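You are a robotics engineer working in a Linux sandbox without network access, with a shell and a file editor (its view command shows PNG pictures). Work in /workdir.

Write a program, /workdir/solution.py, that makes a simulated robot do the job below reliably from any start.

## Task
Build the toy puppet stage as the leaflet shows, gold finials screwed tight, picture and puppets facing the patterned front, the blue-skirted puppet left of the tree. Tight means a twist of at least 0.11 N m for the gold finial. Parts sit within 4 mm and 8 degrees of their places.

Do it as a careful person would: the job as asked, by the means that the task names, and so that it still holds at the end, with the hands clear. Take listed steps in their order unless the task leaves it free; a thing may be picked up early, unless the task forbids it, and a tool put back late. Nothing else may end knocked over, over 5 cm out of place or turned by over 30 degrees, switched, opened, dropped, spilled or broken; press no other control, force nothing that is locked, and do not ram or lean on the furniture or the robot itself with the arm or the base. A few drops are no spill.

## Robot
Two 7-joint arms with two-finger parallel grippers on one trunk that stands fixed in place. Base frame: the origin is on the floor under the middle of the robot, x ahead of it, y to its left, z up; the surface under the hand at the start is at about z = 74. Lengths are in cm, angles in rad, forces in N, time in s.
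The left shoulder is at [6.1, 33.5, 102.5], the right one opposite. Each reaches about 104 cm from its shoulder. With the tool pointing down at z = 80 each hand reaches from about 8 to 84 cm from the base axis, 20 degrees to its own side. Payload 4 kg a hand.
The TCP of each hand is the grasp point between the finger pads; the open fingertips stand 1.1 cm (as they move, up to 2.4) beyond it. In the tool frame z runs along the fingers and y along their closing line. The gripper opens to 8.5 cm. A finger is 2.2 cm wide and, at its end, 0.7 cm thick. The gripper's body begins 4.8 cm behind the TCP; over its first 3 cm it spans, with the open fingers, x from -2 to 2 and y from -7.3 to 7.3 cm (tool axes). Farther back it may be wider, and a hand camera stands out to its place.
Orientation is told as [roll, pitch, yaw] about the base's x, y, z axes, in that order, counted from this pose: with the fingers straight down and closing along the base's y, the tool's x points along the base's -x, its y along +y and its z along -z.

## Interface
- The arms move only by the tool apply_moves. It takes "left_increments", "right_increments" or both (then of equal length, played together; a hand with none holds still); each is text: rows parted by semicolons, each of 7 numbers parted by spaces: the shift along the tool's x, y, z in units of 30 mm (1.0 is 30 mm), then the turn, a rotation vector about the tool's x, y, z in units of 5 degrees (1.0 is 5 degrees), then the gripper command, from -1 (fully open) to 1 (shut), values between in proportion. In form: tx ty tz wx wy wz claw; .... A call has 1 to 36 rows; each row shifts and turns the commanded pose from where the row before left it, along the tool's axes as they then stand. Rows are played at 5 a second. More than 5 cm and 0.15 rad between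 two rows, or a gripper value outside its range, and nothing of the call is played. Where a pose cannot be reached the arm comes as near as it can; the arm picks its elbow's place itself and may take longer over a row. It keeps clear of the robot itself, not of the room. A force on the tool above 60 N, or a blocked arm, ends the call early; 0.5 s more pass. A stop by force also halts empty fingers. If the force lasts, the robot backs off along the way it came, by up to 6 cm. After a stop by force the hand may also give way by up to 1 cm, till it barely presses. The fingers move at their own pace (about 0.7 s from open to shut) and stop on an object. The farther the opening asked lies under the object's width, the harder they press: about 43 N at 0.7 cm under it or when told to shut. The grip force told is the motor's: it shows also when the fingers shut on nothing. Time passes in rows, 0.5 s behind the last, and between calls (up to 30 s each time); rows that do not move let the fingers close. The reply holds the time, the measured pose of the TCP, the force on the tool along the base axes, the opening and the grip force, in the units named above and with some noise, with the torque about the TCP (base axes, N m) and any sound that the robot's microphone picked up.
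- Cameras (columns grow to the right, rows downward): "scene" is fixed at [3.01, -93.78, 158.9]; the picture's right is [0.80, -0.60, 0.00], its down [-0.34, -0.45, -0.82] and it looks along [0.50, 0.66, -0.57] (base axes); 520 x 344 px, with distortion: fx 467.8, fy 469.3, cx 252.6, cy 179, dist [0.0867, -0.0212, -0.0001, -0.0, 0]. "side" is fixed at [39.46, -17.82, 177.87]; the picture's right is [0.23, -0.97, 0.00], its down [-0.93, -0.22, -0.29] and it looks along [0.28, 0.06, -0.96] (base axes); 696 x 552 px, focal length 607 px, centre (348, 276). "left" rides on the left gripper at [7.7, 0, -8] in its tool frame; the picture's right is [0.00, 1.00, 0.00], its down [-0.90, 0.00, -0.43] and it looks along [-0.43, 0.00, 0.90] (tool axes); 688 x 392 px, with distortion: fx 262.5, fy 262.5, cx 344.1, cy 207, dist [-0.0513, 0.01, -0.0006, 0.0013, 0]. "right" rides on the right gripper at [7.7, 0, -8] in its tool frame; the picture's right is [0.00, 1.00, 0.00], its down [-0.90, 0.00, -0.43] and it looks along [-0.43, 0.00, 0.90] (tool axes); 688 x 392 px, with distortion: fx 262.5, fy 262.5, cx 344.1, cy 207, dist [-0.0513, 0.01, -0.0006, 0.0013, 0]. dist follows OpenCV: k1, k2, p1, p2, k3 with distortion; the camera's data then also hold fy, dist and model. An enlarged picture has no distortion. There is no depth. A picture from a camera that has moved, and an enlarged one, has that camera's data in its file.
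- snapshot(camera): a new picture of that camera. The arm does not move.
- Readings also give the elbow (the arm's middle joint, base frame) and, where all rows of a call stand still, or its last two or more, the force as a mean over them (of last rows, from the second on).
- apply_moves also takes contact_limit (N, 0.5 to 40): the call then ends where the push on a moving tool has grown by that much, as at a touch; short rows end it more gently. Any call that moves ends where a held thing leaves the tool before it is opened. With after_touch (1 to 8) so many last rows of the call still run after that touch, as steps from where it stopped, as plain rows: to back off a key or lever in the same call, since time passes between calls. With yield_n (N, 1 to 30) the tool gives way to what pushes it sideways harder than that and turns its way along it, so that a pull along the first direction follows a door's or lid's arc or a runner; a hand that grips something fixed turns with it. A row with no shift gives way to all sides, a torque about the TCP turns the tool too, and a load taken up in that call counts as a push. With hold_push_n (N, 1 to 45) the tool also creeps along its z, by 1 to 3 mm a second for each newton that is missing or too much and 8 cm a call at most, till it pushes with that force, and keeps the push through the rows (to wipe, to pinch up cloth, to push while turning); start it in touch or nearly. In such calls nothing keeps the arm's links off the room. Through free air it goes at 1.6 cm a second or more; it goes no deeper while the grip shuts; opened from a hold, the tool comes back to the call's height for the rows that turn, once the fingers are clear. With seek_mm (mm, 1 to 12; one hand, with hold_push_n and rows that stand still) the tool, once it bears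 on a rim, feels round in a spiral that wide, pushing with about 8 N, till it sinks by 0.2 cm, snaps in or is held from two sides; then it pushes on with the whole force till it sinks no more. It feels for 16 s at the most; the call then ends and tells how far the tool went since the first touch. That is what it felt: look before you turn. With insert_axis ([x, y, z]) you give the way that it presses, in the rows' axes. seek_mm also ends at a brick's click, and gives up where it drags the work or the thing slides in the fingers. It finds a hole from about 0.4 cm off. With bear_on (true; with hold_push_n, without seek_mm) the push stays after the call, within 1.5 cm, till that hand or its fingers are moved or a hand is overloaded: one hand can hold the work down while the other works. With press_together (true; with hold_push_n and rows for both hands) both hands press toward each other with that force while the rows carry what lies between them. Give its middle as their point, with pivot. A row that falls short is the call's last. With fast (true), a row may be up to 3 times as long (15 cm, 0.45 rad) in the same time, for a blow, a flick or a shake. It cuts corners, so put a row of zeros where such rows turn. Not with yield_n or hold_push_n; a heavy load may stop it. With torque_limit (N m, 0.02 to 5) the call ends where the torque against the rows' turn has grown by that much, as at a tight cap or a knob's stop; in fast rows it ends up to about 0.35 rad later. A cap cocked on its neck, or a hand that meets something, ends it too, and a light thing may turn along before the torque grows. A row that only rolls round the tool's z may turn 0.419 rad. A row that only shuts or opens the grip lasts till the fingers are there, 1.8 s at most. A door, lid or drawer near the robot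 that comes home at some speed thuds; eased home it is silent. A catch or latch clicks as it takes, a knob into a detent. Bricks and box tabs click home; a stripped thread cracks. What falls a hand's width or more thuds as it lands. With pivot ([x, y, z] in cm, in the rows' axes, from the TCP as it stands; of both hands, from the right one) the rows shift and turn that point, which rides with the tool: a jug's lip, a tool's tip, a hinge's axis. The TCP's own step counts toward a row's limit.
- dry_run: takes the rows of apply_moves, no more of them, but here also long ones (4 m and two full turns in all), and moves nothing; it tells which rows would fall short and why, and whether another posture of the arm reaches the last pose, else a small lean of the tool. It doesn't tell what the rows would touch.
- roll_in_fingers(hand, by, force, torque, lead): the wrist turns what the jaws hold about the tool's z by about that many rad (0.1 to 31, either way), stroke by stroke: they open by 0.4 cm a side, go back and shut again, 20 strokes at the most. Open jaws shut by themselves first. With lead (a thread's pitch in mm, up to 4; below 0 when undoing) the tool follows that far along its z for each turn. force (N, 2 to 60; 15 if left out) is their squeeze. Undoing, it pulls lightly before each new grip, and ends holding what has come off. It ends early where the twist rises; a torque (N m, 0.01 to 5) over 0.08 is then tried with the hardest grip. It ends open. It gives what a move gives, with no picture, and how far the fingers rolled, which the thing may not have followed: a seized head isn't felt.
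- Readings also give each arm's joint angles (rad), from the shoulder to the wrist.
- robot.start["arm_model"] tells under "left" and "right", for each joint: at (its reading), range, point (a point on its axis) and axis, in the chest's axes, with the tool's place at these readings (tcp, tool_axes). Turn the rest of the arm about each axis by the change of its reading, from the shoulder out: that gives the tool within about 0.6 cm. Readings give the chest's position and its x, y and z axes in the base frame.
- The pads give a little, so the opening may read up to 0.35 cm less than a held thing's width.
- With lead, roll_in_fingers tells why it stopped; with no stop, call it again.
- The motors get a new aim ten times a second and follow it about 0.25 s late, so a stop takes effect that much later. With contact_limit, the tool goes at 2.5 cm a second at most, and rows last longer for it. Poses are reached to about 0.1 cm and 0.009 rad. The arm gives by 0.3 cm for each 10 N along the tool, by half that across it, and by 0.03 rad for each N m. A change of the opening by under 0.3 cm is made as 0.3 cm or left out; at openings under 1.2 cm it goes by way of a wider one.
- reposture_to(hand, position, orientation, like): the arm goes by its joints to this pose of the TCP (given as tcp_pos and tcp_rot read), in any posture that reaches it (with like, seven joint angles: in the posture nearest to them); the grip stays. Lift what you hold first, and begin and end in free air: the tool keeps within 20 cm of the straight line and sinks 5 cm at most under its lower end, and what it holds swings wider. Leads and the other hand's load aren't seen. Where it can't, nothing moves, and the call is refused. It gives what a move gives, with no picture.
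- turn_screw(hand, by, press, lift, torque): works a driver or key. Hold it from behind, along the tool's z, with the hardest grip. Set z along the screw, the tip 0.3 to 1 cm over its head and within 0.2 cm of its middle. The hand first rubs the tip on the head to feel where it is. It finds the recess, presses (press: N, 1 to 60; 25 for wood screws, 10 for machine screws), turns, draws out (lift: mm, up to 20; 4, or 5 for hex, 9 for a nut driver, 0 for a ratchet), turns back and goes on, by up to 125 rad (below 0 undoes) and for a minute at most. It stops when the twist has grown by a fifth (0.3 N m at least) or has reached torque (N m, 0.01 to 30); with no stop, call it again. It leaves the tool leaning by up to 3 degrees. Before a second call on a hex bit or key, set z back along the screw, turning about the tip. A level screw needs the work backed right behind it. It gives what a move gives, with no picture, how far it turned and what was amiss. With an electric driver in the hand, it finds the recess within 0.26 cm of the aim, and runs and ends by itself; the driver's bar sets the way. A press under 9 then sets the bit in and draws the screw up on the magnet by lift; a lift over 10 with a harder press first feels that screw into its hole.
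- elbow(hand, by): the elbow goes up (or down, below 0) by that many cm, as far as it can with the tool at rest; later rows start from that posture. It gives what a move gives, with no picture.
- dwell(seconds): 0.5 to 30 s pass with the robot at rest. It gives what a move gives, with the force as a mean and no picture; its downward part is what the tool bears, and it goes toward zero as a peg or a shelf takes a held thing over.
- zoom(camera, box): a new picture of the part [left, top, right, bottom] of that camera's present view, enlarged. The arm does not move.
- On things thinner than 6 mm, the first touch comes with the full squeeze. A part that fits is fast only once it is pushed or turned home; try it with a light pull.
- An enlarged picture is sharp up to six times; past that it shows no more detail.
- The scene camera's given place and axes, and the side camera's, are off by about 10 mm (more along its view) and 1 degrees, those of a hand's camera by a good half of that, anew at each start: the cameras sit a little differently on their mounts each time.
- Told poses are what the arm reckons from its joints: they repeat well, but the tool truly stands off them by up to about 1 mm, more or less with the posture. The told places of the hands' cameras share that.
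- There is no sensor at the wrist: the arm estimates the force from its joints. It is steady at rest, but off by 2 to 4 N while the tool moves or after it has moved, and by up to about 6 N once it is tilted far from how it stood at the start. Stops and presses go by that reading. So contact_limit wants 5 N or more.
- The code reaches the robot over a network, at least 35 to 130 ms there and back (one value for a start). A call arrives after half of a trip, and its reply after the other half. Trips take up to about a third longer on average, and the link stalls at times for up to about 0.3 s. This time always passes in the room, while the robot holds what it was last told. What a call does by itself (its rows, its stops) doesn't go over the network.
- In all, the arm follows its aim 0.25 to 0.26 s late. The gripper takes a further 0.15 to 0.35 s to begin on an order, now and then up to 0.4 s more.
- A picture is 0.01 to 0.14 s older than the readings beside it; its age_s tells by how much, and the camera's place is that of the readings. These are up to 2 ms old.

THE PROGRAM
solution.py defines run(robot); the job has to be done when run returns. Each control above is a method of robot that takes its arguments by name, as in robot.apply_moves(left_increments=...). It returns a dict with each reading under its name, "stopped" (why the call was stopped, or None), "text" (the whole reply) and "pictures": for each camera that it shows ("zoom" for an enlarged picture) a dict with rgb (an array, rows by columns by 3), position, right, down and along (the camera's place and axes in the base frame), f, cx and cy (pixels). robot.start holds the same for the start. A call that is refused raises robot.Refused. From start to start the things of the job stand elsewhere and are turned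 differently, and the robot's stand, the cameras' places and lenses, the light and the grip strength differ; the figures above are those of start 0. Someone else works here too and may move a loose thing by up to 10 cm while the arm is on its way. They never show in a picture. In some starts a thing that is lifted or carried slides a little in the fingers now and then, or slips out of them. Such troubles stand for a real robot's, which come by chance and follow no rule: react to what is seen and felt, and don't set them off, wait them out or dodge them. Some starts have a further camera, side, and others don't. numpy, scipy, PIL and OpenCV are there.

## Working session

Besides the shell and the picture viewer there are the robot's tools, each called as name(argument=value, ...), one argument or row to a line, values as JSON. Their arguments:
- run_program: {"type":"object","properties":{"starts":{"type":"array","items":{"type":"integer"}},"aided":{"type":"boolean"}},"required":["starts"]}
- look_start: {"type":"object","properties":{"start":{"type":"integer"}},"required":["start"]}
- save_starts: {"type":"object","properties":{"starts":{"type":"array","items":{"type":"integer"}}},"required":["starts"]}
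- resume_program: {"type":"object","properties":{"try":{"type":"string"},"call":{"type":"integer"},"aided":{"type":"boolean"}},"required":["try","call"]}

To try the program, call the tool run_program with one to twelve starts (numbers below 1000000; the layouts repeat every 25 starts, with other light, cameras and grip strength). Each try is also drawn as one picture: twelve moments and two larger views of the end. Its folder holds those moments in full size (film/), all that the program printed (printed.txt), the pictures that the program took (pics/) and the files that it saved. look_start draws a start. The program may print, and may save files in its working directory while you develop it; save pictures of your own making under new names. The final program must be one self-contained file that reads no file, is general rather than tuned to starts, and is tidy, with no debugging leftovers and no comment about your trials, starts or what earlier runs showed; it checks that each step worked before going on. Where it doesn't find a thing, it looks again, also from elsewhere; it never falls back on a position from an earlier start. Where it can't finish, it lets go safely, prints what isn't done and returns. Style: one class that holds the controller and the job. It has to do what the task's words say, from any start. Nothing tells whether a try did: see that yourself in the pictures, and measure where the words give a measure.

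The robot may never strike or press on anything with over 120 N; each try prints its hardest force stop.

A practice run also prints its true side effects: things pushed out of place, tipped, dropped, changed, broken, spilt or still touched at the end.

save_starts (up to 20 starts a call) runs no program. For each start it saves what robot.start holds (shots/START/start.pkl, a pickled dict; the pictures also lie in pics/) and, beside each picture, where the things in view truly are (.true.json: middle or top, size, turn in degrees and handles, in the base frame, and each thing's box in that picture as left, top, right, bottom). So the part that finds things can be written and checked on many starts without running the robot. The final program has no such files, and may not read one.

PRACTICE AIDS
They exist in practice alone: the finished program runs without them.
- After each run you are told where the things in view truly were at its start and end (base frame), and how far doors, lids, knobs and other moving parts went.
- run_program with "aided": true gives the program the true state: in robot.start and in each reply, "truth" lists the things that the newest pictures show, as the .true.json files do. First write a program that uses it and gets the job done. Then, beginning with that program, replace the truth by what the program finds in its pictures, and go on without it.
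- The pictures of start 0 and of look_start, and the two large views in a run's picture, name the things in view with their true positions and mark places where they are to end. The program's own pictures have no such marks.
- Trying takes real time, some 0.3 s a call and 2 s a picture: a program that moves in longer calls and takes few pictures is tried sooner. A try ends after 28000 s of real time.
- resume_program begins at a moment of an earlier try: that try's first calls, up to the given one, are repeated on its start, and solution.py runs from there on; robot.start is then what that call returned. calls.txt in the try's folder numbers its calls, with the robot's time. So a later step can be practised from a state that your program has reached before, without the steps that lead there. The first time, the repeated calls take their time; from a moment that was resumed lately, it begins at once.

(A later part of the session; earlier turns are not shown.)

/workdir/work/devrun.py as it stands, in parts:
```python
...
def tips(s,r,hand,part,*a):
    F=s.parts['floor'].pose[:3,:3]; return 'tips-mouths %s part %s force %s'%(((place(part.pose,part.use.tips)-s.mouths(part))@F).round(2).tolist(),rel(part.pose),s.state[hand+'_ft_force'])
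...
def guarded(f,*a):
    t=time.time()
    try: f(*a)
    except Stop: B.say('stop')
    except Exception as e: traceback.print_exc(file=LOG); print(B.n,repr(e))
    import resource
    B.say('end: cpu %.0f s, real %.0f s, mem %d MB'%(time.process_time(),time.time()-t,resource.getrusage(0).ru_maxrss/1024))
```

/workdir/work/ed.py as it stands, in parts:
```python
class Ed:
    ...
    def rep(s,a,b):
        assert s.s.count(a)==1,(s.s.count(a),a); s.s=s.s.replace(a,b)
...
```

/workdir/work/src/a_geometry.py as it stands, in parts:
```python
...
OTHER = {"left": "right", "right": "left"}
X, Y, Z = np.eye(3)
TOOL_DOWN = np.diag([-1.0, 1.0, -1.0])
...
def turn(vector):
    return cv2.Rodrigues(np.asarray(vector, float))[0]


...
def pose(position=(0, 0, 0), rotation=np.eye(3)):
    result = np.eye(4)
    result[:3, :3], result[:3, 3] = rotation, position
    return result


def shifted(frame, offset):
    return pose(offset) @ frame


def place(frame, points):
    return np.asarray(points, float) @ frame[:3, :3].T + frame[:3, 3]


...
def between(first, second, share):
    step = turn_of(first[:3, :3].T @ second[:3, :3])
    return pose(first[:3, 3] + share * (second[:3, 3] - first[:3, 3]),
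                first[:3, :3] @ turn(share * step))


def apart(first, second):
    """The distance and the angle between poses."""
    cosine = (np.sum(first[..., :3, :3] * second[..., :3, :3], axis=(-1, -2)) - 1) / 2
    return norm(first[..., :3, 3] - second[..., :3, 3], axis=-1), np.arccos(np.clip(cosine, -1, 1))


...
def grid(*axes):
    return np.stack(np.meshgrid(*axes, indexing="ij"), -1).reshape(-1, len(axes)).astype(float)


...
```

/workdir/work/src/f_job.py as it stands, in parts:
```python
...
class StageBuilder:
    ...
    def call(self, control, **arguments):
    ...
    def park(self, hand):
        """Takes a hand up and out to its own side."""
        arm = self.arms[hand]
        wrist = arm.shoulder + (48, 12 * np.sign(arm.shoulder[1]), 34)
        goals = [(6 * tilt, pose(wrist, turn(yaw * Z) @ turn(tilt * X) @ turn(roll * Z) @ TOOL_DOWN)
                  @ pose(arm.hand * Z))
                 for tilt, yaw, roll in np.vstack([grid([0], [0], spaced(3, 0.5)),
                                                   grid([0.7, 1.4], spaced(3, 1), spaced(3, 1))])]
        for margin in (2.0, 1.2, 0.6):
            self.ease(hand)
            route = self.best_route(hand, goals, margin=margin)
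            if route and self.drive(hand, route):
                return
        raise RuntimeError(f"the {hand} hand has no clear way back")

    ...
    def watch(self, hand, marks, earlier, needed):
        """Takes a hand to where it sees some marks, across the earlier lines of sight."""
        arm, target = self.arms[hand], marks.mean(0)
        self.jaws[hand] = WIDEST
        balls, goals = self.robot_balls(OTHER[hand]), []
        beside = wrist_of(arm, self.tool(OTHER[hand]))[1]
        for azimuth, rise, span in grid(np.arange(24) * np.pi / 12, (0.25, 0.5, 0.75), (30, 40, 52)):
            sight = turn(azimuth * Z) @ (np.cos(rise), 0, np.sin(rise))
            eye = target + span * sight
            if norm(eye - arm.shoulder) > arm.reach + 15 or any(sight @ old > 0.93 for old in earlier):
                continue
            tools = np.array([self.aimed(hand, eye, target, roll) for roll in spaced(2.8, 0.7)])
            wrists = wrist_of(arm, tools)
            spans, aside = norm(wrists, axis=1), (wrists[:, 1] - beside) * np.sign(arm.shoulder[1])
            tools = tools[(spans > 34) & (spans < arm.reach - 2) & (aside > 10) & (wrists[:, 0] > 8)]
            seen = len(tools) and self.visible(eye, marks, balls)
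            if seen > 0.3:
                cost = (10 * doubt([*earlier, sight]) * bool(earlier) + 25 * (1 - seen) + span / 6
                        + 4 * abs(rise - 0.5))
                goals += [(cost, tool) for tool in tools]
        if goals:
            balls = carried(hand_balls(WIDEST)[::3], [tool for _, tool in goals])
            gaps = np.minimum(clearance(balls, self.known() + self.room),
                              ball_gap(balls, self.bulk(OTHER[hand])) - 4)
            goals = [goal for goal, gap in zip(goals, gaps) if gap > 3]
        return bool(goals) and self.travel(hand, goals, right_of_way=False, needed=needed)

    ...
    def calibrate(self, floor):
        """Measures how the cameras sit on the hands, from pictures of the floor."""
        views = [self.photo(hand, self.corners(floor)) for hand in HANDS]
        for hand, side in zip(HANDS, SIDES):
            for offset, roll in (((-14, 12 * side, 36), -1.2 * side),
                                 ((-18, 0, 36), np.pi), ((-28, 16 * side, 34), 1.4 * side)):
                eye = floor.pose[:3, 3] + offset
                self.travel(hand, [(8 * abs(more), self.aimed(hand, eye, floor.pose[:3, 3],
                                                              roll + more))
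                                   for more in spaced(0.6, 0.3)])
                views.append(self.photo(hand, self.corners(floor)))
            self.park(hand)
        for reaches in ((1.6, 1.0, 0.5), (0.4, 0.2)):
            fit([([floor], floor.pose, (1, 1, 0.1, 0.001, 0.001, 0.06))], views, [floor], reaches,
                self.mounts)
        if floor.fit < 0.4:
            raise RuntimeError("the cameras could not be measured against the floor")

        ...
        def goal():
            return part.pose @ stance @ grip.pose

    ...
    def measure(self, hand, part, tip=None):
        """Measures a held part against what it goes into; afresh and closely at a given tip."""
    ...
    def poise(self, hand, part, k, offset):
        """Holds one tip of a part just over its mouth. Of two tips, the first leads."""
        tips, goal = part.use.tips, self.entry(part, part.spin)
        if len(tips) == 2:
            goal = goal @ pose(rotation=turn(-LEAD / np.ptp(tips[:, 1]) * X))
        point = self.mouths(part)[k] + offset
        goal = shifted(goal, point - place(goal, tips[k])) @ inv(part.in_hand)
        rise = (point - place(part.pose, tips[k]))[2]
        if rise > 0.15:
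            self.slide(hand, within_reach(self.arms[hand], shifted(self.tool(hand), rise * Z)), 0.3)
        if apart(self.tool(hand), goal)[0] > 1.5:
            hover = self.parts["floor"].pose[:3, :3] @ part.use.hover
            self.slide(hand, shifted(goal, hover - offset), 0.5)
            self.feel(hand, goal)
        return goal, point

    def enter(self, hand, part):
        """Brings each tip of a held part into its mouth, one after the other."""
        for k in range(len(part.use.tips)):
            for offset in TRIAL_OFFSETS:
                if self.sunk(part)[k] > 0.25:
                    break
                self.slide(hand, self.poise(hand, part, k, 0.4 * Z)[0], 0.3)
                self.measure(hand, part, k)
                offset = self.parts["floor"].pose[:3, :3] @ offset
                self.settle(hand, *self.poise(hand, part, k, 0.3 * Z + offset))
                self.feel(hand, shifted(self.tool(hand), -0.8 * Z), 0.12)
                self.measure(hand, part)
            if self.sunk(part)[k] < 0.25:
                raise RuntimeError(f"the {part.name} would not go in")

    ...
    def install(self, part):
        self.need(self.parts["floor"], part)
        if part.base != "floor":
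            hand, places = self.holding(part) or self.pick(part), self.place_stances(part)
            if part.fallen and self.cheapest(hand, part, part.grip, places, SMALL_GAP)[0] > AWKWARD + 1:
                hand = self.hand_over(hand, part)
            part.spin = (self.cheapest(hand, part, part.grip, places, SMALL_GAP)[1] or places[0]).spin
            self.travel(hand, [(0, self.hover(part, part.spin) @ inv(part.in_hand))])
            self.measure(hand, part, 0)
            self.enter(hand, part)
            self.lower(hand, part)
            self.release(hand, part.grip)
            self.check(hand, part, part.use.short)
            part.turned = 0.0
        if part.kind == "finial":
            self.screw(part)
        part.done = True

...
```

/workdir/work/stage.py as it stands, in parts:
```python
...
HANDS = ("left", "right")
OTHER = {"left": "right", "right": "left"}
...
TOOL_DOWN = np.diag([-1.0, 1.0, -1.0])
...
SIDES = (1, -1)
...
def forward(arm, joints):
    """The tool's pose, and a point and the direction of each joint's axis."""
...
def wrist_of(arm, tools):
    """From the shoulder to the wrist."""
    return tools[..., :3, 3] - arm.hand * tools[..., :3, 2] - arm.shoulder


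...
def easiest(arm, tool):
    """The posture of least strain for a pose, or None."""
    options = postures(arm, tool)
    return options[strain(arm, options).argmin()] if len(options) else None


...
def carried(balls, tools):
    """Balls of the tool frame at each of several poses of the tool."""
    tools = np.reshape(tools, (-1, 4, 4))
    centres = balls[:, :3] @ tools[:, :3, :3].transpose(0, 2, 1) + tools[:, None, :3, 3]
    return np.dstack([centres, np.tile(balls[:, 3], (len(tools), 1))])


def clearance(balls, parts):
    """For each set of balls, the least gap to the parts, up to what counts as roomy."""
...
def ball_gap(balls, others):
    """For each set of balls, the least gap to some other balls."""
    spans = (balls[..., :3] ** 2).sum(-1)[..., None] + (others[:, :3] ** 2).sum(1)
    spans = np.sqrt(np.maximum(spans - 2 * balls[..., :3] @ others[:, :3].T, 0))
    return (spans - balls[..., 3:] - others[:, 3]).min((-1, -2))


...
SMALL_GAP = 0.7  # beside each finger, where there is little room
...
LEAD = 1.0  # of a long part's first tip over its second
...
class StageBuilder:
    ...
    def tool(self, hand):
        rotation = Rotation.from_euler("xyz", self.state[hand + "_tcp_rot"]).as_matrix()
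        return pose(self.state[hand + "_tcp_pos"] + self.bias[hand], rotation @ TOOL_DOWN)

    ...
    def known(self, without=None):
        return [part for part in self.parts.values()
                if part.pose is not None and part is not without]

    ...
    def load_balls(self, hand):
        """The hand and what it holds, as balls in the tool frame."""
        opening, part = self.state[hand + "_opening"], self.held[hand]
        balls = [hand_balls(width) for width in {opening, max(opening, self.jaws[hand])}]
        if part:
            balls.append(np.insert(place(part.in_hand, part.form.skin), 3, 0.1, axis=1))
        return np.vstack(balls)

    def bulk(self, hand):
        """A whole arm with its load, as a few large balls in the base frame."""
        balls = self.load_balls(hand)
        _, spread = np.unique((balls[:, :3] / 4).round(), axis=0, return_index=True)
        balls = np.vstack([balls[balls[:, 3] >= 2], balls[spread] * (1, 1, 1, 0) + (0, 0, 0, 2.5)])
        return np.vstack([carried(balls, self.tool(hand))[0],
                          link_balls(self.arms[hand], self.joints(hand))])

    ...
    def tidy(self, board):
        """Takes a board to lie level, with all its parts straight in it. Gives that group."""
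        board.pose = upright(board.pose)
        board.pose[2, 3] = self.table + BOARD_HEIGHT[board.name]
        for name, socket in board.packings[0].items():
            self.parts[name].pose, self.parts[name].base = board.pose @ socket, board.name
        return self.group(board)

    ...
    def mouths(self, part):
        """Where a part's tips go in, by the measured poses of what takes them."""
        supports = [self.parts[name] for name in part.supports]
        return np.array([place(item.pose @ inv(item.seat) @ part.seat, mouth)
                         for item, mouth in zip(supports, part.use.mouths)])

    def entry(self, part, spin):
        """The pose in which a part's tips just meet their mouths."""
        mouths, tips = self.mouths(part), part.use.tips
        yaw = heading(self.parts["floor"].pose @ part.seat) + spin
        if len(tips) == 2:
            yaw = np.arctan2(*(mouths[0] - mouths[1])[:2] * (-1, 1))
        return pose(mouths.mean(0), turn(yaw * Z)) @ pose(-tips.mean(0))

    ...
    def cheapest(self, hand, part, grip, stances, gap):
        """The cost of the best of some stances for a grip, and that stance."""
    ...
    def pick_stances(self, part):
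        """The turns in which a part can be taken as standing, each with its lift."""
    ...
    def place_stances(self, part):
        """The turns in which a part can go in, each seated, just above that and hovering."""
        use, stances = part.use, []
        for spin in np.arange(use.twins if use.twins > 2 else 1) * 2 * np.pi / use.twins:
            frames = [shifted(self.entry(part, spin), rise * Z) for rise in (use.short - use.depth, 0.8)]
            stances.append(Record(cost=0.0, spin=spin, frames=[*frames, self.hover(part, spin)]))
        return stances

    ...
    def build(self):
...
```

```bash
cd /workdir/work; sed -n 266,298p src/f_job.py; export OMP_NUM_THREADS=1 OPENBLAS_NUM_THREADS=1; sh mk.sh; (time python mock.py "[6]" ) 2>&1 | tail -20 & (python mock.py "[11]" v 2>&1 | tail -70); wait
```

```text
        raise RuntimeError(f"the {hand} hand has no clear way back")

    def unwind(self, hand, goals):
        """Parks a hand and there turns the joints into a fresh posture that suits its goal."""
        arm = self.arms[hand]
        ends = (easiest(arm, goal) for _, goal in sorted(goals, key=lambda entry: entry[0]))
        joints = next((end for end in ends if end is not None), None)
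        if joints is None:
            raise RuntimeError(f"the {hand} hand cannot reach that far")
        self.park(hand)
        joints[:4] = easiest(arm, pose(arm.shoulder + (48, 0, 1), TOOL_DOWN))[:4] * (0, 1, 0, 1)
        start, obstacles = self.joints(hand), self.known(self.held[hand]) + self.room
        shares = np.linspace(0, 1, int(np.abs((joints - start) * (*[4] * 6, 1)).max()) + 2)[1:, None]
        for rearing in (0, 0.3, 0.6):
            trail = start + shares * (joints - start)
            trail[:, 1:2] -= rearing * np.sin(np.pi * shares)
            tools = [forward(arm, posture)[0] for posture in trail]
            balls = carried(self.load_balls(hand), tools)
            if min(*clearance(balls, obstacles), *ball_gap(balls, self.bulk(OTHER[hand]))) > 3:
                break
        else:
            raise RuntimeError(f"the {hand} arm has no room to turn")
        for posture, tool in zip(trail, tools):
            angles = Rotation.from_matrix(tool[:3, :3] @ TOOL_DOWN).as_euler("xyz")
            with contextlib.suppress(self.robot.Refused):
                self.call("reposture_to", hand=hand, position=tool[:3, 3].tolist(),
                          orientation=angles.tolist(), like=posture.tolist())

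    # ------------------------------------------------------------------------------ looking

    def photo(self, hand, points=None):
        """An enlarged picture of some points, or of all that a hand's camera sees."""
        lens = self.lenses[hand]
   !! falls short right [ 0.251  1.108  0.216  0.15  -0.66   1.753 -2.096]
   !! falls short right [ 0.251  1.108  0.216  0.15  -0.66   1.753 -2.096]
   !! falls short right [ 0.251  1.108  0.216  0.15  -0.66   1.753 -2.096]
   !! falls short right [ 0.251  1.108  0.216  0.15  -0.66   1.753 -2.096]
   !! falls short right [ 0.251  1.108  0.216  0.15  -0.66   1.753 -2.096]
right post    left  cost  0.0 at [-0.5  0.  10. ] z [ 0.71 -0.   -0.71] cam [-0.7  0.  -0.7]  0.0s
left post     left  cost  0.0 at [ 0.5  0.  10. ] z [ 0.71 -0.   -0.71] cam [ 0.7 -0.   0.7]  0.0s
      watch right az -135 el 29 d 40 seen 0.75 own 0  2.7s cpu 0.2 True doubt 4.7
      watch right az  -75 el 43 d 30 seen 0.67 own 1  4.3s cpu 0.1 True doubt 1.5
      watch right az -135 el 29 d 40 seen 0.75 own 1  3.5s cpu 0.9 True doubt 1.5
backdrop      right cost 10.7 at [ 0.   8.6 13.7] z [-0.    0.5  -0.87] cam [ 0.  -0.9 -0.5]  0.2s
      watch left az  105 el 29 d 30 seen 1.00 own 0  3.0s cpu 0.2 True doubt 4.7
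      watch left az  150 el 43 d 30 seen 1.00 own 1  4.6s cpu 0.3 True doubt 1.8
      watch left az   90 el 29 d 30 seen 0.83 own 1  3.4s cpu 0.1 True doubt 1.5
      watch left az  150 el 29 d 30 seen 1.00 own 1  3.0s cpu 0.3 True doubt 1.5
gable         right cost  1.9 at [ 0.  -0.3  4.6] z [ 0.    0.34 -0.94] cam [0.  0.9 0.3]  0.0s
      watch left az  105 el 29 d 30 seen 0.83 own 0  2.8s cpu 0.2 True doubt 4.7
      watch left az -165 el 29 d 30 seen 0.75 own 1  3.6s cpu 0.3 True doubt 1.3
      watch left az  105 el 14 d 30 seen 0.67 own 1  5.4s cpu 0.2 True doubt 1.3
      watch left az  180 el 14 d 30 seen 0.75 own 0  5.2s cpu 0.2 True doubt 6.3
      watch left az  135 el 43 d 30 seen 0.50 own 1  4.4s cpu 0.3 True doubt 1.7
right finial  right cost  2.9 at [-0.4  0.   3. ] z [ 0.26 -0.   -0.97] cam [-1.   0.  -0.3]  0.2s
      watch left az   90 el 29 d 30 seen 0.67 own 1  3.8s cpu 0.4 True doubt 1.4
      stroke right n 31 z [ 0.  0. -1.] 0.2s
left finial   left  cost  3.9 at [0.9 0.  3. ] z [-0.5   0.   -0.87] cam [-0.9  0.   0.5]  0.6s
      watch right az  -90 el 29 d 30 seen 0.67 own 0  5.5s cpu 0.3 True doubt 4.7
      watch right az  165 el 14 d 30 seen 0.33 own 1  5.1s cpu 0.2 True doubt 1.4
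      watch right az  -90 el 29 d 30 seen 0.67 own 0  5.1s cpu 0.4 True doubt 4.7
      watch right az  165 el 14 d 30 seen 0.33 own 1  5.1s cpu 0.3 True doubt 1.4
      stroke left n 16 z [ 0.5   0.   -0.87] 0.3s
right trestle left  cost  3.6 at [-0.6  0.   3.3] z [ 0.5  -0.   -0.87] cam [ 0.9 -0.   0.5]  0.0s
      watch right az -105 el 14 d 30 seen 0.83 own 0  4.1s cpu 0.3 True doubt 6.3
      watch right az  -75 el 43 d 30 seen 0.58 own 1  2.3s cpu 0.3 True doubt 1.9
      watch right az -105 el 14 d 30 seen 0.83 own 1  2.9s cpu 0.4 True doubt 1.8
left trestle  left  cost  3.2 at [-0.3  0.   3.3] z [ 0.26 -0.   -0.97] cam [-1.   0.  -0.3]  0.0s
      watch right az -135 el 29 d 40 seen 0.67 own 1  3.5s cpu 0.2 True doubt 2.1
      watch right az  -90 el 29 d 40 seen 0.75 own 1  3.9s cpu 0.1 True doubt 1.9
trunk         right cost  4.3 at [0.  0.  1.4] z [ 0.  0. -1.] cam [-0.  1.  0.]  0.3s
      watch left az  135 el 29 d 30 seen 0.83 own 0  3.9s cpu 0.4 True doubt 4.7
      watch left az   75 el 43 d 30 seen 0.83 own 1  2.7s cpu 0.3 True doubt 1.5
      watch left az  120 el 29 d 30 seen 0.83 own 1  2.3s cpu 0.3 True doubt 1.8
      watch left az  135 el 29 d 40 seen 0.42 own 0  2.5s cpu 0.4 True doubt 4.7
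      watch left az  165 el 43 d 30 seen 0.50 own 1  9.9s cpu 0.5 True doubt 2.2
tree          right cost  0.6 at [0.  0.  6.2] z [ 0.  0. -1.] cam [0. 1. 0.]  0.0s
      watch left az  165 el 29 d 40 seen 1.00 own 1  4.1s cpu 0.2 True doubt 1.3
blue puppet   right cost  0.0 at [0.  0.  7.8] z [ 0.  0. -1.] cam [-1.  0.  0.]  0.0s
      watch left az   90 el 29 d 30 seen 0.83 own 0  3.5s cpu 0.2 True doubt 4.7
      watch left az  165 el 29 d 40 seen 0.75 own 1  5.3s cpu 0.5 True doubt 1.4
      watch left az   90 el 29 d 30 seen 0.83 own 1  7.5s cpu 0.8 True doubt 1.4
red puppet    right cost  0.2 at [0.  0.  7.8] z [ 0.  0. -1.] cam [-1.  0.  0.]  0.0s
      watch left az  150 el 14 d 30 seen 0.83 own 1  4.5s cpu 0.4 True doubt 1.6
      watch left az  105 el 29 d 30 seen 0.75 own 1  4.9s cpu 0.3 True doubt 1.9
11 sim 1164 s, calls 434 pics 270 cpu 20 strain 2.5 elbows 15 reps 0 12  
   TROUBLE the left arm has no room to turn unwind<travel<overlook<inspect<persist
   TROUBLE the left arm has no room to turn unwind<travel<overlook<recover<persist
   TROUBLE the left arm has no room to turn unwind<travel<overlook<recover<persist
   TROUBLE the left arm has no room to turn unwind<travel<overlook<recover<persist
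   TROUBLE the left arm has no room to turn unwind<travel<overlook<recover<persist
6 sim 1243 s, calls 433 pics 268 cpu 22 strain 10.8 elbows 10 reps 5 12  

real	0m22.687s
user	0m22.509s
sys	0m0.100s
```

```bash
cd /workdir/work; export OMP_NUM_THREADS=1 OPENBLAS_NUM_THREADS=1; cat > t9.py <<'E'
from mock import *
import mock
n=int(sys.argv[1])
class M(Mock):
    def unwind(s,hand,goals):
        print('unwind',hand,'q',s.joints(hand).round(2),'other',s.tool(OTHER[hand])[:3,3].round(0),'<'.join(f.name for f in traceback.extract_stack()[::-1][1:6]))
        arm=s.arms[hand]
        try: super().unwind(hand,goals)
        except RuntimeError:
            ends = (easiest(arm, goal) for _, goal in sorted(goals, key=lambda entry: entry[0]))
            joints = next((end for end in ends if end is not None), None)
            joints[:4] = easiest(arm, pose(arm.shoulder + (48, 0, 1), TOOL_DOWN))[:4] * (0, 1, 0, 1)
            start=s.joints(hand); print(start,joints)
            for q in np.linspace(start,joints,12):
                T=forward(arm,q)[0]; b=carried(s.load_balls(hand),T)
                print(T[:3,3].round(0),[ (getattr(o,'name','room'),clearance(b,[o])[0].round(1)) for o in s.known()+s.room if clearance(b,[o])[0]<4], ball_gap(b,s.bulk(OTHER[hand])).round(1))
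            raise KeyboardInterrupt
    def play(s,hand,poses,**k):
        r=super().play(hand,poses,**k)
        if poses and apart(s.tool(hand),poses[-1])[0]>.3: print('short by',apart(s.tool(hand),poses[-1]),norm(wrist_of(s.arms[hand],poses[-1])),s.arms[hand].reach,'<'.join(f.name for f in traceback.extract_stack()[::-1][1:6]))
        return r
try: M(n).build()
except KeyboardInterrupt: pass
E
python t9.py 6 & python t9.py 11 > o1.txt; wait; cat o1.txt
```

```text
unwind right q [ 1.6   0.23  0.99  2.11  0.7   0.39 -1.27] other [ 54.  45. 106.] travel<calibrate<survey<persist<build
unwind left q [-0.03  0.91 -0.13  1.52  1.88 -1.08  1.57] other [ 63. -16.  98.] travel<overlook<inspect<persist<build
[ 0.187  0.507  0.75   1.265  2.803 -1.496 -0.476] [-0.     0.583 -0.     1.355  0.381  1.392  2.412]
[ 54.  45. 106.] [] [46.4]
[ 64.  41. 106.] [] [43.3]
[ 73.  38. 109.] [] [41.4]
[ 80.  38. 114.] [] [41.6]
[ 85.  39. 119.] [('room', np.float64(3.1))] [43.8]
[ 87.  44. 122.] [('room', np.float64(-0.6))] [46.]
[ 86.  49. 122.] [('room', np.float64(-4.5))] [44.8]
[ 83.  53. 119.] [('room', np.float64(-7.7))] [43.6]
[ 77.  56. 114.] [('room', np.float64(-4.3))] [42.4]
[ 70.  55. 107.] [('room', np.float64(-2.5))] [41.3]
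[ 62.  51. 101.] [] [40.1]
[53. 44. 98.] [] [38.9]
short by (np.float64(1.4907806333754896), np.float64(0.04062853982476734)) 73.46344231823244 73.01410527903438 feel<poise<enter<install<persist
short by (np.float64(1.0612290153275363), np.float64(0.028902753315788343)) 73.46344231827597 73.01410527903438 slide<enter<install<persist<<genexpr>
short by (np.float64(2.4724093702313907), np.float64(0.06952612933606411)) 72.9141052790344 73.01410527903438 slide<poise<enter<install<persist
short by (np.float64(1.0058770249350313), np.float64(0.027423477780860885)) 73.42192053631628 73.01410527903438 feel<poise<enter<install<persist
short by (np.float64(0.7965827842459454), np.float64(0.021733147139856628)) 73.42192053632164 73.01410527903438 slide<settle<enter<install<persist
short by (np.float64(0.6954662464031772), np.float64(0.01910366056352665)) 73.42192053632137 73.01410527903438 slide<settle<enter<install<persist
   !! falls short right [ 0.251  1.108  0.216  0.15  -0.66   1.753 -2.096]
short by (np.float64(2.821057653281116), np.float64(0.06573108892872884)) 74.10040126207753 73.01410527903438 slide<settle<enter<install<persist
   !! falls short right [ 0.251  1.108  0.216  0.15  -0.66   1.753 -2.096]
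short by (np.float64(3.3488451586254566), np.float64(0.0)) 76.42739084287624 73.01410527903438 slide<settle<enter<install<persist
   !! falls short right [ 0.251  1.108  0.216  0.15  -0.66   1.753 -2.096]
short by (np.float64(3.3488451586254566), np.float64(0.0)) 76.42739084287624 73.01410527903438 slide<settle<enter<install<persist
   !! falls short right [ 0.251  1.108  0.216  0.15  -0.66   1.753 -2.096]
short by (np.float64(3.3488451586254566), np.float64(0.0)) 76.42739084287624 73.01410527903438 slide<settle<enter<install<persist
   !! falls short right [ 0.251  1.108  0.216  0.15  -0.66   1.753 -2.096]
short by (np.float64(3.3488451586254566), np.float64(0.0)) 76.42739084287624 73.01410527903438 slide<settle<enter<install<persist
short by (np.float64(2.345116841027034), np.float64(0.06573579472460175)) 73.03290405006682 73.01410527903438 feel<enter<install<persist<<genexpr>
short by (np.float64(2.447394817894767), np.float64(0.06829444645650205)) 72.91410527903439 73.01410527903438 slide<poise<enter<install<persist
```

```bash
cd /workdir/work; grep -n "def stance_cost" -A75 src_032/f_job.py | sed -n 1,100p; grep -h "choose_grip backdrop" ../runs/03*_start{11,12,20,111,112}/log.txt
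```

```text
506:    def stance_cost(self, hand, part, grip, frames, gap):
507-        """What it costs to grip a part that stands at the first of some poses and to take it
508-        through the others; infinite where the arm cannot, or the open hand has no room."""
509-        arm, tools = self.arms[hand], np.array(frames) @ grip.pose
510-        far, near = self.approach(hand, tools[0], grip)
511-        joints = [easiest(arm, tool) for tool in (near, tools[0], tools[-1])]
512-        if any(posture is None for posture in joints):
513-            return np.inf
514-        opened, shut = hand_balls(grip.width + 2 * gap), hand_balls(grip.width)
515-        others = self.known(part) + self.room
516-        path = carried(opened, [far, *line(far, near, 3), *line(near, tools[0], 1)])
517-        if clearance(path, [Record(form=part.form, pose=frames[0])]).min() < 0.3:
518-            return np.inf
519-        room = min(clearance(path, others).min(), clearance(carried(shut, tools), others).min())
520-        if room < 0.15:
521-            return np.inf
522-        return strain(arm, np.array(joints)).max() + 3 * max(1 - room, 0)
523-
524-    def choose_grip(self, part):
525-        """The hand and grip that suit both where a part lies and where it goes."""
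526-        use, lift, options = part.use, self.lift_of(part), []
527-        spins = np.arange(use.twins) * 2 * np.pi / use.twins
528-        picks = [part.pose @ pose(rotation=turn(spin * Z)) for spin in spins]
529-        picks = [(3.0 * (use.twins == 2 and frame[0, 0] < 0), [frame, shifted(frame, lift)])
530-                 for frame in picks]
531-        if part.kind == "backdrop" and part.base:
532-            leaning = part.pose @ pose(rotation=turn(-0.05 * Y))
533-            picks.append((6.0, [leaning, shifted(leaning, lift)]))
534-        places = []
535-        for spin in spins if use.twins > 2 else [0]:
536-            entry = self.entry(part, spin)
537-            places.append((0.0, [shifted(entry, (use.short - use.depth) * Z),
538-                                 shifted(entry, 0.8 * Z), self.hover(part, spin)]))
539-
540-        def reachable(hand, grip, stances):
541-            arm, found = self.arms[hand], []
542-            for k, (cost, frames) in enumerate(stances):
543-                spans = norm(wrist_of(arm, np.array(frames) @ grip.pose), axis=1)
544-                if 27 < spans.min() and spans.max() < arm.reach:
545-                    found.append((cost + 0.8 * max(spans.max() - arm.reach + 3, 0), k))
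546-            return sorted(found)
547-
548-        def cheapest(hand, grip, stances, ranked, gap):
549-            best = (np.inf, 0)
550-            for cost, k in ranked:
551-                if cost < best[0] - 0.3:
552-                    best = min(best, (cost + self.stance_cost(hand, part, grip, stances[k][1], gap),
553-                                      k))
554-            return best
555-
556-        for hand, grip in itertools.product(HANDS, use.grips):
557-            ranks = reachable(hand, grip, picks), reachable(hand, grip, places)
558-            if all(ranks):
559-                options.append((grip.cost + ranks[0][0][0] + ranks[1][0][0], hand, grip, ranks))
560-        best = Record(cost=np.inf)
561-        for least, hand, grip, ranks in sorted(options, key=lambda option: option[0]):
562-            if least > best.cost - 0.3:
563-                break
564-            place_cost, k = cheapest(hand, grip, places, ranks[1], RELEASE_GAP)
565-            if place_cost < best.cost:
566-                pick_cost, j = cheapest(hand, grip, picks, ranks[0], APPROACH_GAP)
567-                cost = grip.cost + pick_cost + place_cost
568-                if cost < best.cost:
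569-                    best = Record(cost=cost, hand=hand, grip=grip, spin=spins[k],
570-                                  stance=inv(part.pose) @ picks[j][1][0])
571-        if best.cost == np.inf:
572-            raise RuntimeError(f"no grip suits the {part.name}")
573-        return best
574-
575-    def spot(self, hand, part):
576-        """Measures a part before the hand that is about to take it."""
577-        base, before = self.parts[part.base or part.name], part.pose
578-        middle, corners = place(before, part.form.middle), self.corners(part)
579-        views = [self.photo(hand, np.vstack([corners + 3 * side for side in (X, -X, Y, -Y)]))]
580-        if part.base:
581-            views.append(self.photo(hand, self.corners(base)))
126  153.5    choose_grip backdrop right cost 10.7 at [ 0.   8.6 13.7] z [ 0.    0.5  -0.87] x [ 0.  -0.9 -0.5]
122  145.1    choose_grip backdrop right cost 3.6 at [ 0.   0.4 13.6] z [ 0.    0.34 -0.94] x [-0.   0.9  0.3]grep: ../runs/03*_start12/log.txt: No such file or directory
```

```bash
cd /workdir/work; export OMP_NUM_THREADS=1 OPENBLAS_NUM_THREADS=1; sed -i "s/print('short by',/print('short by',s.held[hand] and s.held[hand].name,/" t9.py; python t9.py 12 | head -5 & python t9.py 11 > o1.txt; wait; head -3 o1.txt;  python t9.py 20 | head -5; ls ../runs | grep -E "start(11|12|20)$"; grep -A60 "choose_grip backdrop" ../runs/03*_start11/log.txt | cut -c1-220 | grep -v "fit/\|trial/"
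```

```text
short by backdrop (np.float64(1.3966032388737215), np.float64(0.04120396662743732)) 73.46345895226919 73.00559803402221 feel<poise<enter<install<persist
short by backdrop (np.float64(0.974572513371284), np.float64(0.028790779930468163)) 73.46345895228706 73.00559803402221 slide<enter<install<persist<<genexpr>
short by backdrop (np.float64(2.3003086840246434), np.float64(0.06998853142648809)) 72.90559803402223 73.00559803402221 slide<poise<enter<install<persist
short by backdrop (np.float64(0.9340296535335372), np.float64(0.027597830798427647)) 73.4219371420842 73.00559803402221 feel<poise<enter<install<persist
short by backdrop (np.float64(0.7316889655080513), np.float64(0.021659087152967493)) 73.42193714209716 73.00559803402221 slide<settle<enter<install<persist
short by backdrop (np.float64(1.4907806333754896), np.float64(0.04062853982476734)) 73.46344231823244 73.01410527903438 feel<poise<enter<install<persist
short by backdrop (np.float64(1.0612290153275363), np.float64(0.028902753315788343)) 73.46344231827597 73.01410527903438 slide<enter<install<persist<<genexpr>
short by backdrop (np.float64(2.4724093702313907), np.float64(0.06952612933606411)) 72.9141052790344 73.01410527903438 slide<poise<enter<install<persist
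short by backdrop (np.float64(1.1075466694327936), np.float64(0.029544797197673885)) 73.39827574629635 73.00576656758287 feel<poise<enter<install<persist
short by backdrop (np.float64(0.8987968983222967), np.float64(0.023911986268717864)) 73.39827574630901 73.00576656758287 slide<enter<install<persist<<genexpr>
short by backdrop (np.float64(1.9471131131643706), np.float64(0.05345576572577517)) 72.90576656758289 73.00576656758287 slide<poise<enter<install<persist
short by backdrop (np.float64(0.5714964106901895), np.float64(0.015168338520445948)) 73.35355015898101 73.00576656758287 feel<poise<enter<install<persist
short by backdrop (np.float64(0.5139461772723025), np.float64(0.01363915777800565)) 73.35355015900988 73.00576656758287 slide<settle<enter<install<persist
016_start12
030_start11
031_start20
126  153.5    choose_grip backdrop right cost 10.7 at [ 0.   8.6 13.7] z [ 0.    0.5  -0.87] x [ 0.  -0.9 -0.5]
135  165.2    set_jaws right 0.00 -> 0.53 [2.7, 2.1, 0.8]
136  167.2   park left
140  177.9    watch left True az 120 el 28 d 30
143  180.9    watch left True az 76 el 43 d 30
146  180.9   measure right backdrop tips-mouths [[-3.46, -0.19, 0.97], [-3.48, -0.02, 0.98]] part [ 0.74 -0.06 15.99] [-0.  -0.1 -0. ] force [2.8, 0.0, -0.8]
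146  180.9   enter right backdrop
153  187.8    measure right backdrop tips-mouths [[-0.0, 0.33, 0.3], [-0.08, 0.45, 0.98]] part [ 4.18  0.4  15.65] [-1.7 -0.1 -0. ] force [1.7, 0.1, -0.5]
159  196.9      > apply_moves stopped in row 8 (right hand): touch [] ('right', [1.7, 0.5, 0.8])
163  196.9    measure right backdrop tips-mouths [[0.11, 0.08, 0.02], [0.1, 0.31, 0.77]] part [ 4.36  0.22 15.41] [-1.8 -0.6  0. ] force [1.7, 0.5, 0.8]
169  201.9    measure right backdrop tips-mouths [[-0.05, 0.05, 0.25], [-0.14, 0.2, 1.1]] part [ 4.13  0.12 15.69] [-2.1 -0.2 -0. ] force [2.3, 0.0, 0.8]
178  209.5    measure right backdrop tips-mouths [[0.03, -0.07, -0.51], [0.03, 0.12, 0.43]] part [ 4.29  0.02 14.97] [-2.3 -0.3  0. ] force [1.2, -0.2, 1.7]
184  216.8     watch left True az 150 el 28 d 30
188  219.6     watch left True az 120 el 14 d 30
191  224.0     watch left True az 121 el 43 d 52
193  224.0    measure right backdrop tips-mouths [[0.05, -0.51, -0.59], [0.05, -0.3, 0.58]] part [ 4.28 -0.36 15.02] [-2.8 -0.   0. ] force [1.4, -0.4, 0.4]
```

```bash
cd /workdir/work; export OMP_NUM_THREADS=1 OPENBLAS_NUM_THREADS=1; cat > t10.py <<'E'
from mock import *
class M(Mock):
    def install(s,part):
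        if part.name!='backdrop':
            f=s.parts['floor']; 
            if part.base: 
                s.parts[part.base].packings[0].pop(part.name)
            f.packings[0][part.name]=part.seat; s.tidy(f); part.done=True; return
        picks,places=s.pick_stances(part),s.place_stances(part); R=[]
        e=s.entry(part,0); tips=part.use.tips
        for hand,g in itertools.product(HANDS,part.use.grips):
            c=g.cost+s.cheapest(hand,part,g,picks,g.gap)[0]
            if c<99: c+=s.cheapest(hand,part,g,places,SMALL_GAP)[0]
            if c<99:
                sp=[]
                for sg in (1,-1):
                    T=e@pose(rotation=turn(-sg*LEAD/23.6*X)); k=(1-sg)//2; T=shifted(T,s.mouths(part)[k]+.4*Z-place(T,tips[k])); sp.append(norm(wrist_of(s.arms[hand],T@g.pose)))
                R.append((c,hand,g.pose[:3,3].round(1),g.pose[:3,2].round(2),g.pose[1,0].round(1),np.round(sp,1),norm(wrist_of(s.arms[hand],picks[0].frames[-1]@g.pose)).round(1)))
        print(s.n,s.parts['floor'].pose[:2,3].round(1),len(R))
        for r in sorted(R,key=lambda r:r[0])[:4]: print('   %.1f'%r[0],*r[1:])
        raise KeyboardInterrupt
for n in eval(sys.argv[1]):
    try: M(n).build()
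    except KeyboardInterrupt: pass
E
python t10.py "[11,12,20,0,1,2]"
```

```text
11 [ 67.5 -11. ] 30
   10.7 right [ 0.   8.6 13.7] [ 0.    0.5  -0.87] -0.9 [73.5 72.1] 72.6
   10.7 right [ 0.   8.6 13.7] [ 0.    0.5  -0.87] 0.9 [73.5 72.1] 72.6
   11.9 right [ 0.   1.3 11.3] [ 0.    0.34 -0.94] 0.9 [72.6 71.3] 73.5
   11.9 right [ 0.   3.3 11.3] [ 0.    0.34 -0.94] -0.9 [73.3 72. ] 72.8
12 [ 67.5 -11. ] 4
   16.3 right [ 0.   8.6 13.7] [ 0.    0.5  -0.87] -0.9 [73.5 72.1] 74.8
   16.3 right [ 0.   8.6 13.7] [ 0.    0.5  -0.87] 0.9 [73.5 72.1] 74.8
   18.2 right [ 0.   9.2 12.6] [ 0.    0.5  -0.87] -0.9 [73.2 71.9] 74.4
   18.2 right [ 0.   9.2 12.6] [ 0.    0.5  -0.87] 0.9 [73.2 71.9] 74.4
20 [ 67.5 -11. ] 84
   3.7 right [ 0.   0.4 13.6] [ 0.    0.34 -0.94] 0.9 [73.4 72. ] 69.7
   3.7 right [ 0.   0.4 13.6] [ 0.    0.34 -0.94] -0.9 [73.4 72. ] 69.7
   3.9 right [ 0.   0.9 12.5] [ 0.    0.34 -0.94] 0.9 [73.  71.7] 69.2
   4.1 right [ 0.   1.3 11.3] [ 0.    0.34 -0.94] 0.9 [72.6 71.3] 68.8
0 [ 67.5 -11. ] 92
   4.4 right [ 0.   1.2 12.6] [ 0.    0.5  -0.87] 0.9 [70.9 69.6] 71.6
   4.4 right [ 0.   0.6 13.7] [ 0.    0.5  -0.87] 0.9 [71.2 69.9] 72.0
   4.5 right [ 0.   1.8 11.6] [ 0.    0.5  -0.87] 0.9 [70.6 69.3] 71.3
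   4.7 right [ 0.   2.6 13.7] [ 0.    0.5  -0.87] 0.9 [71.7 70.4] 71.6
1 [ 67.5 -11. ] 92
   2.4 right [ 0.   0.6 13.7] [ 0.    0.5  -0.87] 0.9 [71.2 69.9] 68.2
   2.7 right [ 0.   1.2 12.6] [ 0.    0.5  -0.87] 0.9 [70.9 69.6] 67.8
   3.0 right [ 0.  -1.4 13.7] [ 0.    0.5  -0.87] 0.9 [70.7 69.4] 68.9
   3.0 right [ 0.   0.8 13.8] [ 0.    0.64 -0.77] 0.8 [69.  67.8] 69.2
2 [ 67.5 -11. ] 92
   2.5 right [ 0.   0.6 13.7] [ 0.    0.5  -0.87] 0.9 [71.2 69.9] 69.9
   2.7 right [ 0.   1.2 12.6] [ 0.    0.5  -0.87] 0.9 [70.9 69.6] 69.6
   3.1 right [ 0.   1.8 11.6] [ 0.    0.5  -0.87] 0.9 [70.6 69.3] 69.2
   3.2 right [ 0.   2.6 13.7] [ 0.    0.5  -0.87] 0.9 [71.7 70.4] 69.5
```

```bash
cd /workdir/work; export OMP_NUM_THREADS=1 OPENBLAS_NUM_THREADS=1; cp -r src src_036; python - <<'E'
from ed import Ed
with Ed('src/f_job.py') as e:
    e.between("    def unwind(self, hand, goals):","    # ------------------------------------------------------------------------------ looking",'''    def unwind(self, hand, goals):
        """Parks a hand and there turns the joints into a fresh posture that suits its goal."""
        arm = self.arms[hand]
        ends = (easiest(arm, goal) for _, goal in sorted(goals, key=lambda entry: entry[0]))
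        joints = next((end for end in ends if end is not None), None)
        if joints is None:
            raise RuntimeError(f"the {hand} hand cannot reach that far")
        self.park(hand)
        joints[:4] = easiest(arm, pose(arm.shoulder + (48, 0, 1), TOOL_DOWN))[:4] * (0, 1, 0, 1)
        start, obstacles = self.joints(hand), self.known(self.held[hand]) + self.room
        shares = np.linspace(0, 1, int(np.abs((joints - start) * (*[4] * 6, 1)).max()) + 2)[1:]
        for inward, rearing in grid((0, 0.25, 0.5), (0, 0.3, 0.6)):
            detour = (inward * SIDE[hand], rearing, 0, 0, 0, 0, 0)
            trail = start + np.outer(shares, joints - start) - np.outer(np.sin(np.pi * shares), detour)
            balls = carried(self.load_balls(hand), [forward(arm, posture)[0] for posture in trail])
            if min(*clearance(balls, obstacles), *ball_gap(balls, self.bulk(OTHER[hand]))) > 3:
                return self.reposture(hand, trail)

    def reposture(self, hand, trail):
        """Takes an arm through postures by its joints, leaving out any that it cannot reach."""
        for posture in trail:
            tool = forward(self.arms[hand], posture)[0]
            angles = Rotation.from_matrix(tool[:3, :3] @ TOOL_DOWN).as_euler("xyz")
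            with contextlib.suppress(self.robot.Refused):
                self.call("reposture_to", hand=hand, position=tool[:3, 3].tolist(),
                          orientation=angles.tolist(), like=posture.tolist())

''')
    e.rep("wrist = arm.shoulder + (48, 12 * np.sign(arm.shoulder[1]), 34)","wrist = arm.shoulder + (48, 12 * SIDE[hand], 34)")
    e.rep("(wrists[:, 1] - beside) * np.sign(arm.shoulder[1])","(wrists[:, 1] - beside) * SIDE[hand]")
    e.rep("for hand, side in zip(HANDS, SIDES):","for hand, side in SIDE.items():")
    e.rep('''        """Holds one tip of a part just over its mouth. Of two tips, the first leads."""''','''        """Holds one tip of a part just over its mouth. Of two, that on the hand's side leads."""''')
    e.rep("turn(-LEAD / np.ptp(tips[:, 1]) * X)","turn(-SIDE[hand] * LEAD / np.ptp(tips[:, 1]) * X)")
    e.rep('''        for k in range(len(part.use.tips)):
            for offset''','''        tips = range(len(part.use.tips))[::SIDE[hand]]
        self.measure(hand, part, tips[0])
        for k in tips:
            for offset''')
    e.rep('''            self.measure(hand, part, 0)
            self.enter''','''            self.enter''')
with Ed('src/a_geometry.py') as e:
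    e.rep('''X, Y, Z = np.eye(3)''','''SIDE = {"left": 1, "right": -1}
X, Y, Z = np.eye(3)''')
E
sh mk.sh; python mock.py "[6,9,11]" & python mock.py "[23,12,20]"; wait
```

```text
6 sim 1438 s, calls 417 pics 282 cpu 20 strain 2.5 elbows 10 reps 22 12  
23 sim 1361 s, calls 418 pics 279 cpu 20 strain 3.8 elbows 15 reps 15 12  
9 sim 1118 s, calls 416 pics 278 cpu 18 strain 2.5 elbows 14 reps 0 12  
12 sim 1343 s, calls 414 pics 282 cpu 18 strain 3.3 elbows 8 reps 17 12  
11 sim 1135 s, calls 418 pics 272 cpu 17 strain 2.5 elbows 17 reps 0 12  
20 sim 1351 s, calls 415 pics 282 cpu 17 strain 2.6 elbows 14 reps 16 12  
```

```bash
cd /workdir; cat > solution.py <<'E'
import sys; sys.path.insert(0,'/workdir/work')
from devrun import *
def run(robot):
    b=start(robot)
    guarded(b.build)
E
cp solution.py work/full_wrapper.py
```

```text
(no output)
```

run_program(
  starts=[228,105,12,20],
  aided=true,
)

```text
start 228: the program ran to its end; ended at 1311 s after 924 calls; force stops 0; side effects: none; picture: runs/037_start228/film.png
truly, at the start (base frame, cm): stage floor middle [67.5, -11.0, 75.2], turned -99.0 degrees; grooved stage post middle [80.1, 28.9, 84.2], turned -74.0 degrees; black trestle middle [70.4, 26.1, 77.4], turned -74.0 degrees; grooved stage post middle [82.8, 19.3, 84.2], turned 106.0 degrees; black trestle middle [73.2, 16.5, 77.4], turned -74.0 degrees; painted backdrop middle [73.3, -47.1, 81.8], turned -89.0 degrees; carved gable middle [59.6, 0.3, 76.7], turned -117.0 degrees; green banana trunk middle [48.4, -30.2, 75.4], turned -100.0 degrees; blue-skirted little puppet middle [62.8, -55.2, 79.7], turned -89.0 degrees; leaf-shaped tree middle [62.5, -38.2, 80.0], turned -89.0 degrees; red-faced little puppet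 middle [62.6, -46.7, 79.7], turned -89.0 degrees; gold finial middle [57.1, 13.1, 75.5], turned -127.0 degrees; gold finial middle [55.3, 25.4, 75.5], turned -66.0 degrees; figure holder middle [67.4, -47.1, 75.1], turned -89.0 degrees
truly, at the end (base frame, cm): stage floor middle [67.5, -11.0, 75.2], turned -100.0 degrees; grooved stage post middle [73.7, 0.7, 84.4], turned -104.0 degrees; black trestle middle [65.3, -1.2, 77.6], turned -99.0 degrees; grooved stage post middle [69.6, -24.0, 84.4], turned 77.0 degrees; black trestle middle [62.3, -19.4, 77.6], turned -99.0 degrees; painted backdrop middle [71.6, -11.7, 83.8], turned -99.0 degrees; carved gable middle [71.6, -11.7, 94.1], turned -99.0 degrees; green banana trunk middle [63.8, -10.2, 79.7], turned -99.0 degrees; blue-skirted little puppet middle [64.7, -4.7, 84.6], turned -99.0 degrees; leaf-shaped tree middle [63.8, -10.3, 84.9], turned -100.0 degrees; red-faced little puppet middle [62.9, -15.8, 84.6], turned -100.0 degrees; gold finial middle [69.6, -24.1, 94.4], turned -94.0 degrees; gold finial middle [73.7, 0.8, 94.4], turned -84.0 degrees; figure holder middle [67.4, -47.1, 75.1], turned -89.0 degrees; post holder middle [76.1, 22.6, 75.1], turned -74.0 degrees
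924 The stage is built.

start 105: the program ran to its end; ended at 1466 s after 1074 calls; force stops 0; side effects: none; picture: runs/037_start105/film.png
truly, at the start (base frame, cm): stage floor middle [67.5, -11.0, 75.2], turned -99.0 degrees; grooved stage post middle [80.5, 20.1, 84.2], turned -116.0 degrees; black trestle middle [71.5, 24.5, 77.4], turned -116.0 degrees; grooved stage post middle [76.1, 11.1, 84.2], turned 64.0 degrees; black trestle middle [67.1, 15.5, 77.4], turned -116.0 degrees; painted backdrop middle [68.3, -44.6, 81.8], turned -103.0 degrees; carved gable middle [53.4, -4.9, 76.7], turned -98.0 degrees; green banana trunk middle [47.4, -32.0, 75.4], turned -102.0 degrees; blue-skirted little puppet middle [56.2, -50.0, 79.7], turned -103.0 degrees; leaf-shaped tree middle [60.0, -33.4, 80.0], turned -103.0 degrees; red-faced little puppet middle [58.0, -41.7, 79.7], turned -103.0 degrees; gold finial middle [57.7, 30.2, 75.5], turned -91.0 degrees; gold finial middle [51.8, 13.7, 75.5], turned -66.0 degrees; figure holder middle [62.5, -43.2, 75.1], turned -103.0 degrees
truly, at the end (base frame, cm): stage floor middle [67.6, -11.1, 75.2], turned -99.0 degrees; grooved stage post middle [73.7, 0.6, 84.4], turned -103.0 degrees; black trestle middle [65.3, -1.3, 77.6], turned -99.0 degrees; grooved stage post middle [69.7, -24.0, 84.4], turned 78.0 degrees; black trestle middle [62.3, -19.6, 77.6], turned -99.0 degrees; painted backdrop middle [71.7, -11.8, 83.8], turned -99.0 degrees; carved gable middle [71.7, -11.7, 94.1], turned -99.0 degrees; green banana trunk middle [63.8, -10.3, 79.7], turned -99.0 degrees; blue-skirted little puppet middle [64.8, -4.8, 84.6], turned -98.0 degrees; leaf-shaped tree middle [63.8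, -10.3, 84.9], turned -100.0 degrees; red-faced little puppet middle [62.9, -15.8, 84.6], turned -99.0 degrees; gold finial middle [73.8, 0.7, 94.4], turned -162.0 degrees; gold finial middle [69.6, -24.1, 94.4], turned -114.0 degrees; figure holder middle [62.6, -43.3, 75.1], turned -102.0 degrees
52 the right hand has no clear way
84 the right hand has no clear way
963 the blue puppet does not sit in its place
1074 The stage is built.

start 12: the program ran to its end; ended at 1223 s after 898 calls; force stops 0; side effects: none; picture: runs/037_start12/film.png
truly, at the start (base frame, cm): stage floor middle [67.5, -11.0, 75.2], turned -99.0 degrees; grooved stage post middle [84.7, 24.5, 84.2], turned -86.0 degrees; black trestle middle [74.7, 23.8, 77.4], turned -86.0 degrees; grooved stage post middle [85.4, 14.5, 84.2], turned 94.0 degrees; black trestle middle [75.5, 13.8, 77.4], turned -86.0 degrees; painted backdrop middle [76.4, -47.5, 81.8], turned -93.0 degrees; carved gable middle [58.1, 2.7, 76.7], turned -122.0 degrees; green banana trunk middle [48.2, -36.2, 75.4], turned -117.0 degrees; blue-skirted little puppet middle [65.4, -54.9, 79.7], turned -93.0 degrees; leaf-shaped tree middle [66.2, -37.9, 80.0], turned -93.0 degrees; red-faced little puppet middle [65.7, -46.4, 79.7], turned -93.0 degrees; gold finial middle [62.2, 33.2, 75.5], turned -62.0 degrees; gold finial middle [59.9, 17.1, 75.5], turned -119.0 degrees
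truly, at the end (base frame, cm): stage floor middle [67.6, -11.1, 75.2], turned -99.0 degrees; grooved stage post middle [73.7, 0.5, 84.5], turned -103.0 degrees; black trestle middle [65.3, -1.4, 77.6], turned -99.0 degrees; grooved stage post middle [69.7, -24.1, 84.5], turned 77.0 degrees; black trestle middle [62.3, -19.6, 77.6], turned -99.0 degrees; painted backdrop middle [71.7, -11.8, 83.8], turned -99.0 degrees; carved gable middle [71.7, -11.8, 94.1], turned -99.0 degrees; green banana trunk middle [63.8, -10.4, 79.7], turned -99.0 degrees; blue-skirted little puppet middle [64.8, -4.9, 84.6], turned -101.0 degrees; leaf-shaped tree middle [63.8, -10.5, 84.9], turned -100.0 degrees; red-faced little puppet middle [62.9, -15.9, 84.6], turned -100.0 degrees; gold finial middle [73.7, 0.6, 94.4], turned -57.0 degrees; gold finial middle [69.6, -24.2, 94.4], turned -69.0 degrees; figure holder middle [70.4, -47.2, 75.1], turned -93.0 degrees
898 The stage is built.

start 20: the program ran to its end; ended at 1317 s after 923 calls; force stops 0; side effects: none; picture: runs/037_start20/film.png
truly, at the start (base frame, cm): stage floor middle [67.5, -11.0, 75.2], turned -99.0 degrees; grooved stage post middle [80.4, 21.3, 84.2], turned -82.0 degrees; black trestle middle [70.5, 20.0, 77.4], turned -82.0 degrees; grooved stage post middle [81.8, 11.4, 84.2], turned 98.0 degrees; black trestle middle [71.9, 10.0, 77.4], turned -82.0 degrees; painted backdrop middle [68.6, -43.3, 81.8], turned -81.0 degrees; carved gable middle [56.7, -4.3, 76.7], turned -88.0 degrees; green banana trunk middle [47.4, -32.0, 75.4], turned -102.0 degrees; blue-skirted little puppet middle [59.5, -52.9, 79.7], turned -81.0 degrees; leaf-shaped tree middle [56.6, -36.2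, 80.0], turned -81.0 degrees; red-faced little puppet middle [58.0, -44.6, 79.7], turned -81.0 degrees; gold finial middle [66.0, 30.3, 75.5], turned -78.0 degrees; gold finial middle [61.2, 26.1, 75.5], turned -124.0 degrees; figure holder middle [62.8, -44.3, 75.1], turned -81.0 degrees; post holder middle [75.6, 15.6, 75.1], turned -82.0 degrees
truly, at the end (base frame, cm): stage floor middle [67.6, -11.0, 75.2], turned -99.0 degrees; grooved stage post middle [73.7, 0.6, 84.4], turned -103.0 degrees; black trestle middle [65.3, -1.3, 77.6], turned -99.0 degrees; grooved stage post middle [69.7, -24.0, 84.4], turned 77.0 degrees; black trestle middle [62.3, -19.5, 77.6], turned -99.0 degrees; painted backdrop middle [71.7, -11.8, 83.8], turned -99.0 degrees; carved gable middle [71.7, -11.6, 94.1], turned -99.0 degrees; green banana trunk middle [63.8, -10.3, 79.7], turned -99.0 degrees; blue-skirted little puppet middle [64.7, -4.8, 84.6], turned -100.0 degrees; leaf-shaped tree middle [63.7, -10.3, 84.9], turned -100.0 degrees; red-faced little puppet middle [62.8, -15.9, 84.6], turned -99.0 degrees; gold finial middle [73.8, 0.7, 94.4], turned -161.0 degrees; gold finial middle [69.6, -24.1, 94.4], turned 170.0 degrees; figure holder middle [62.7, -44.3, 75.1], turned -80.0 degrees
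923 The stage is built.
```

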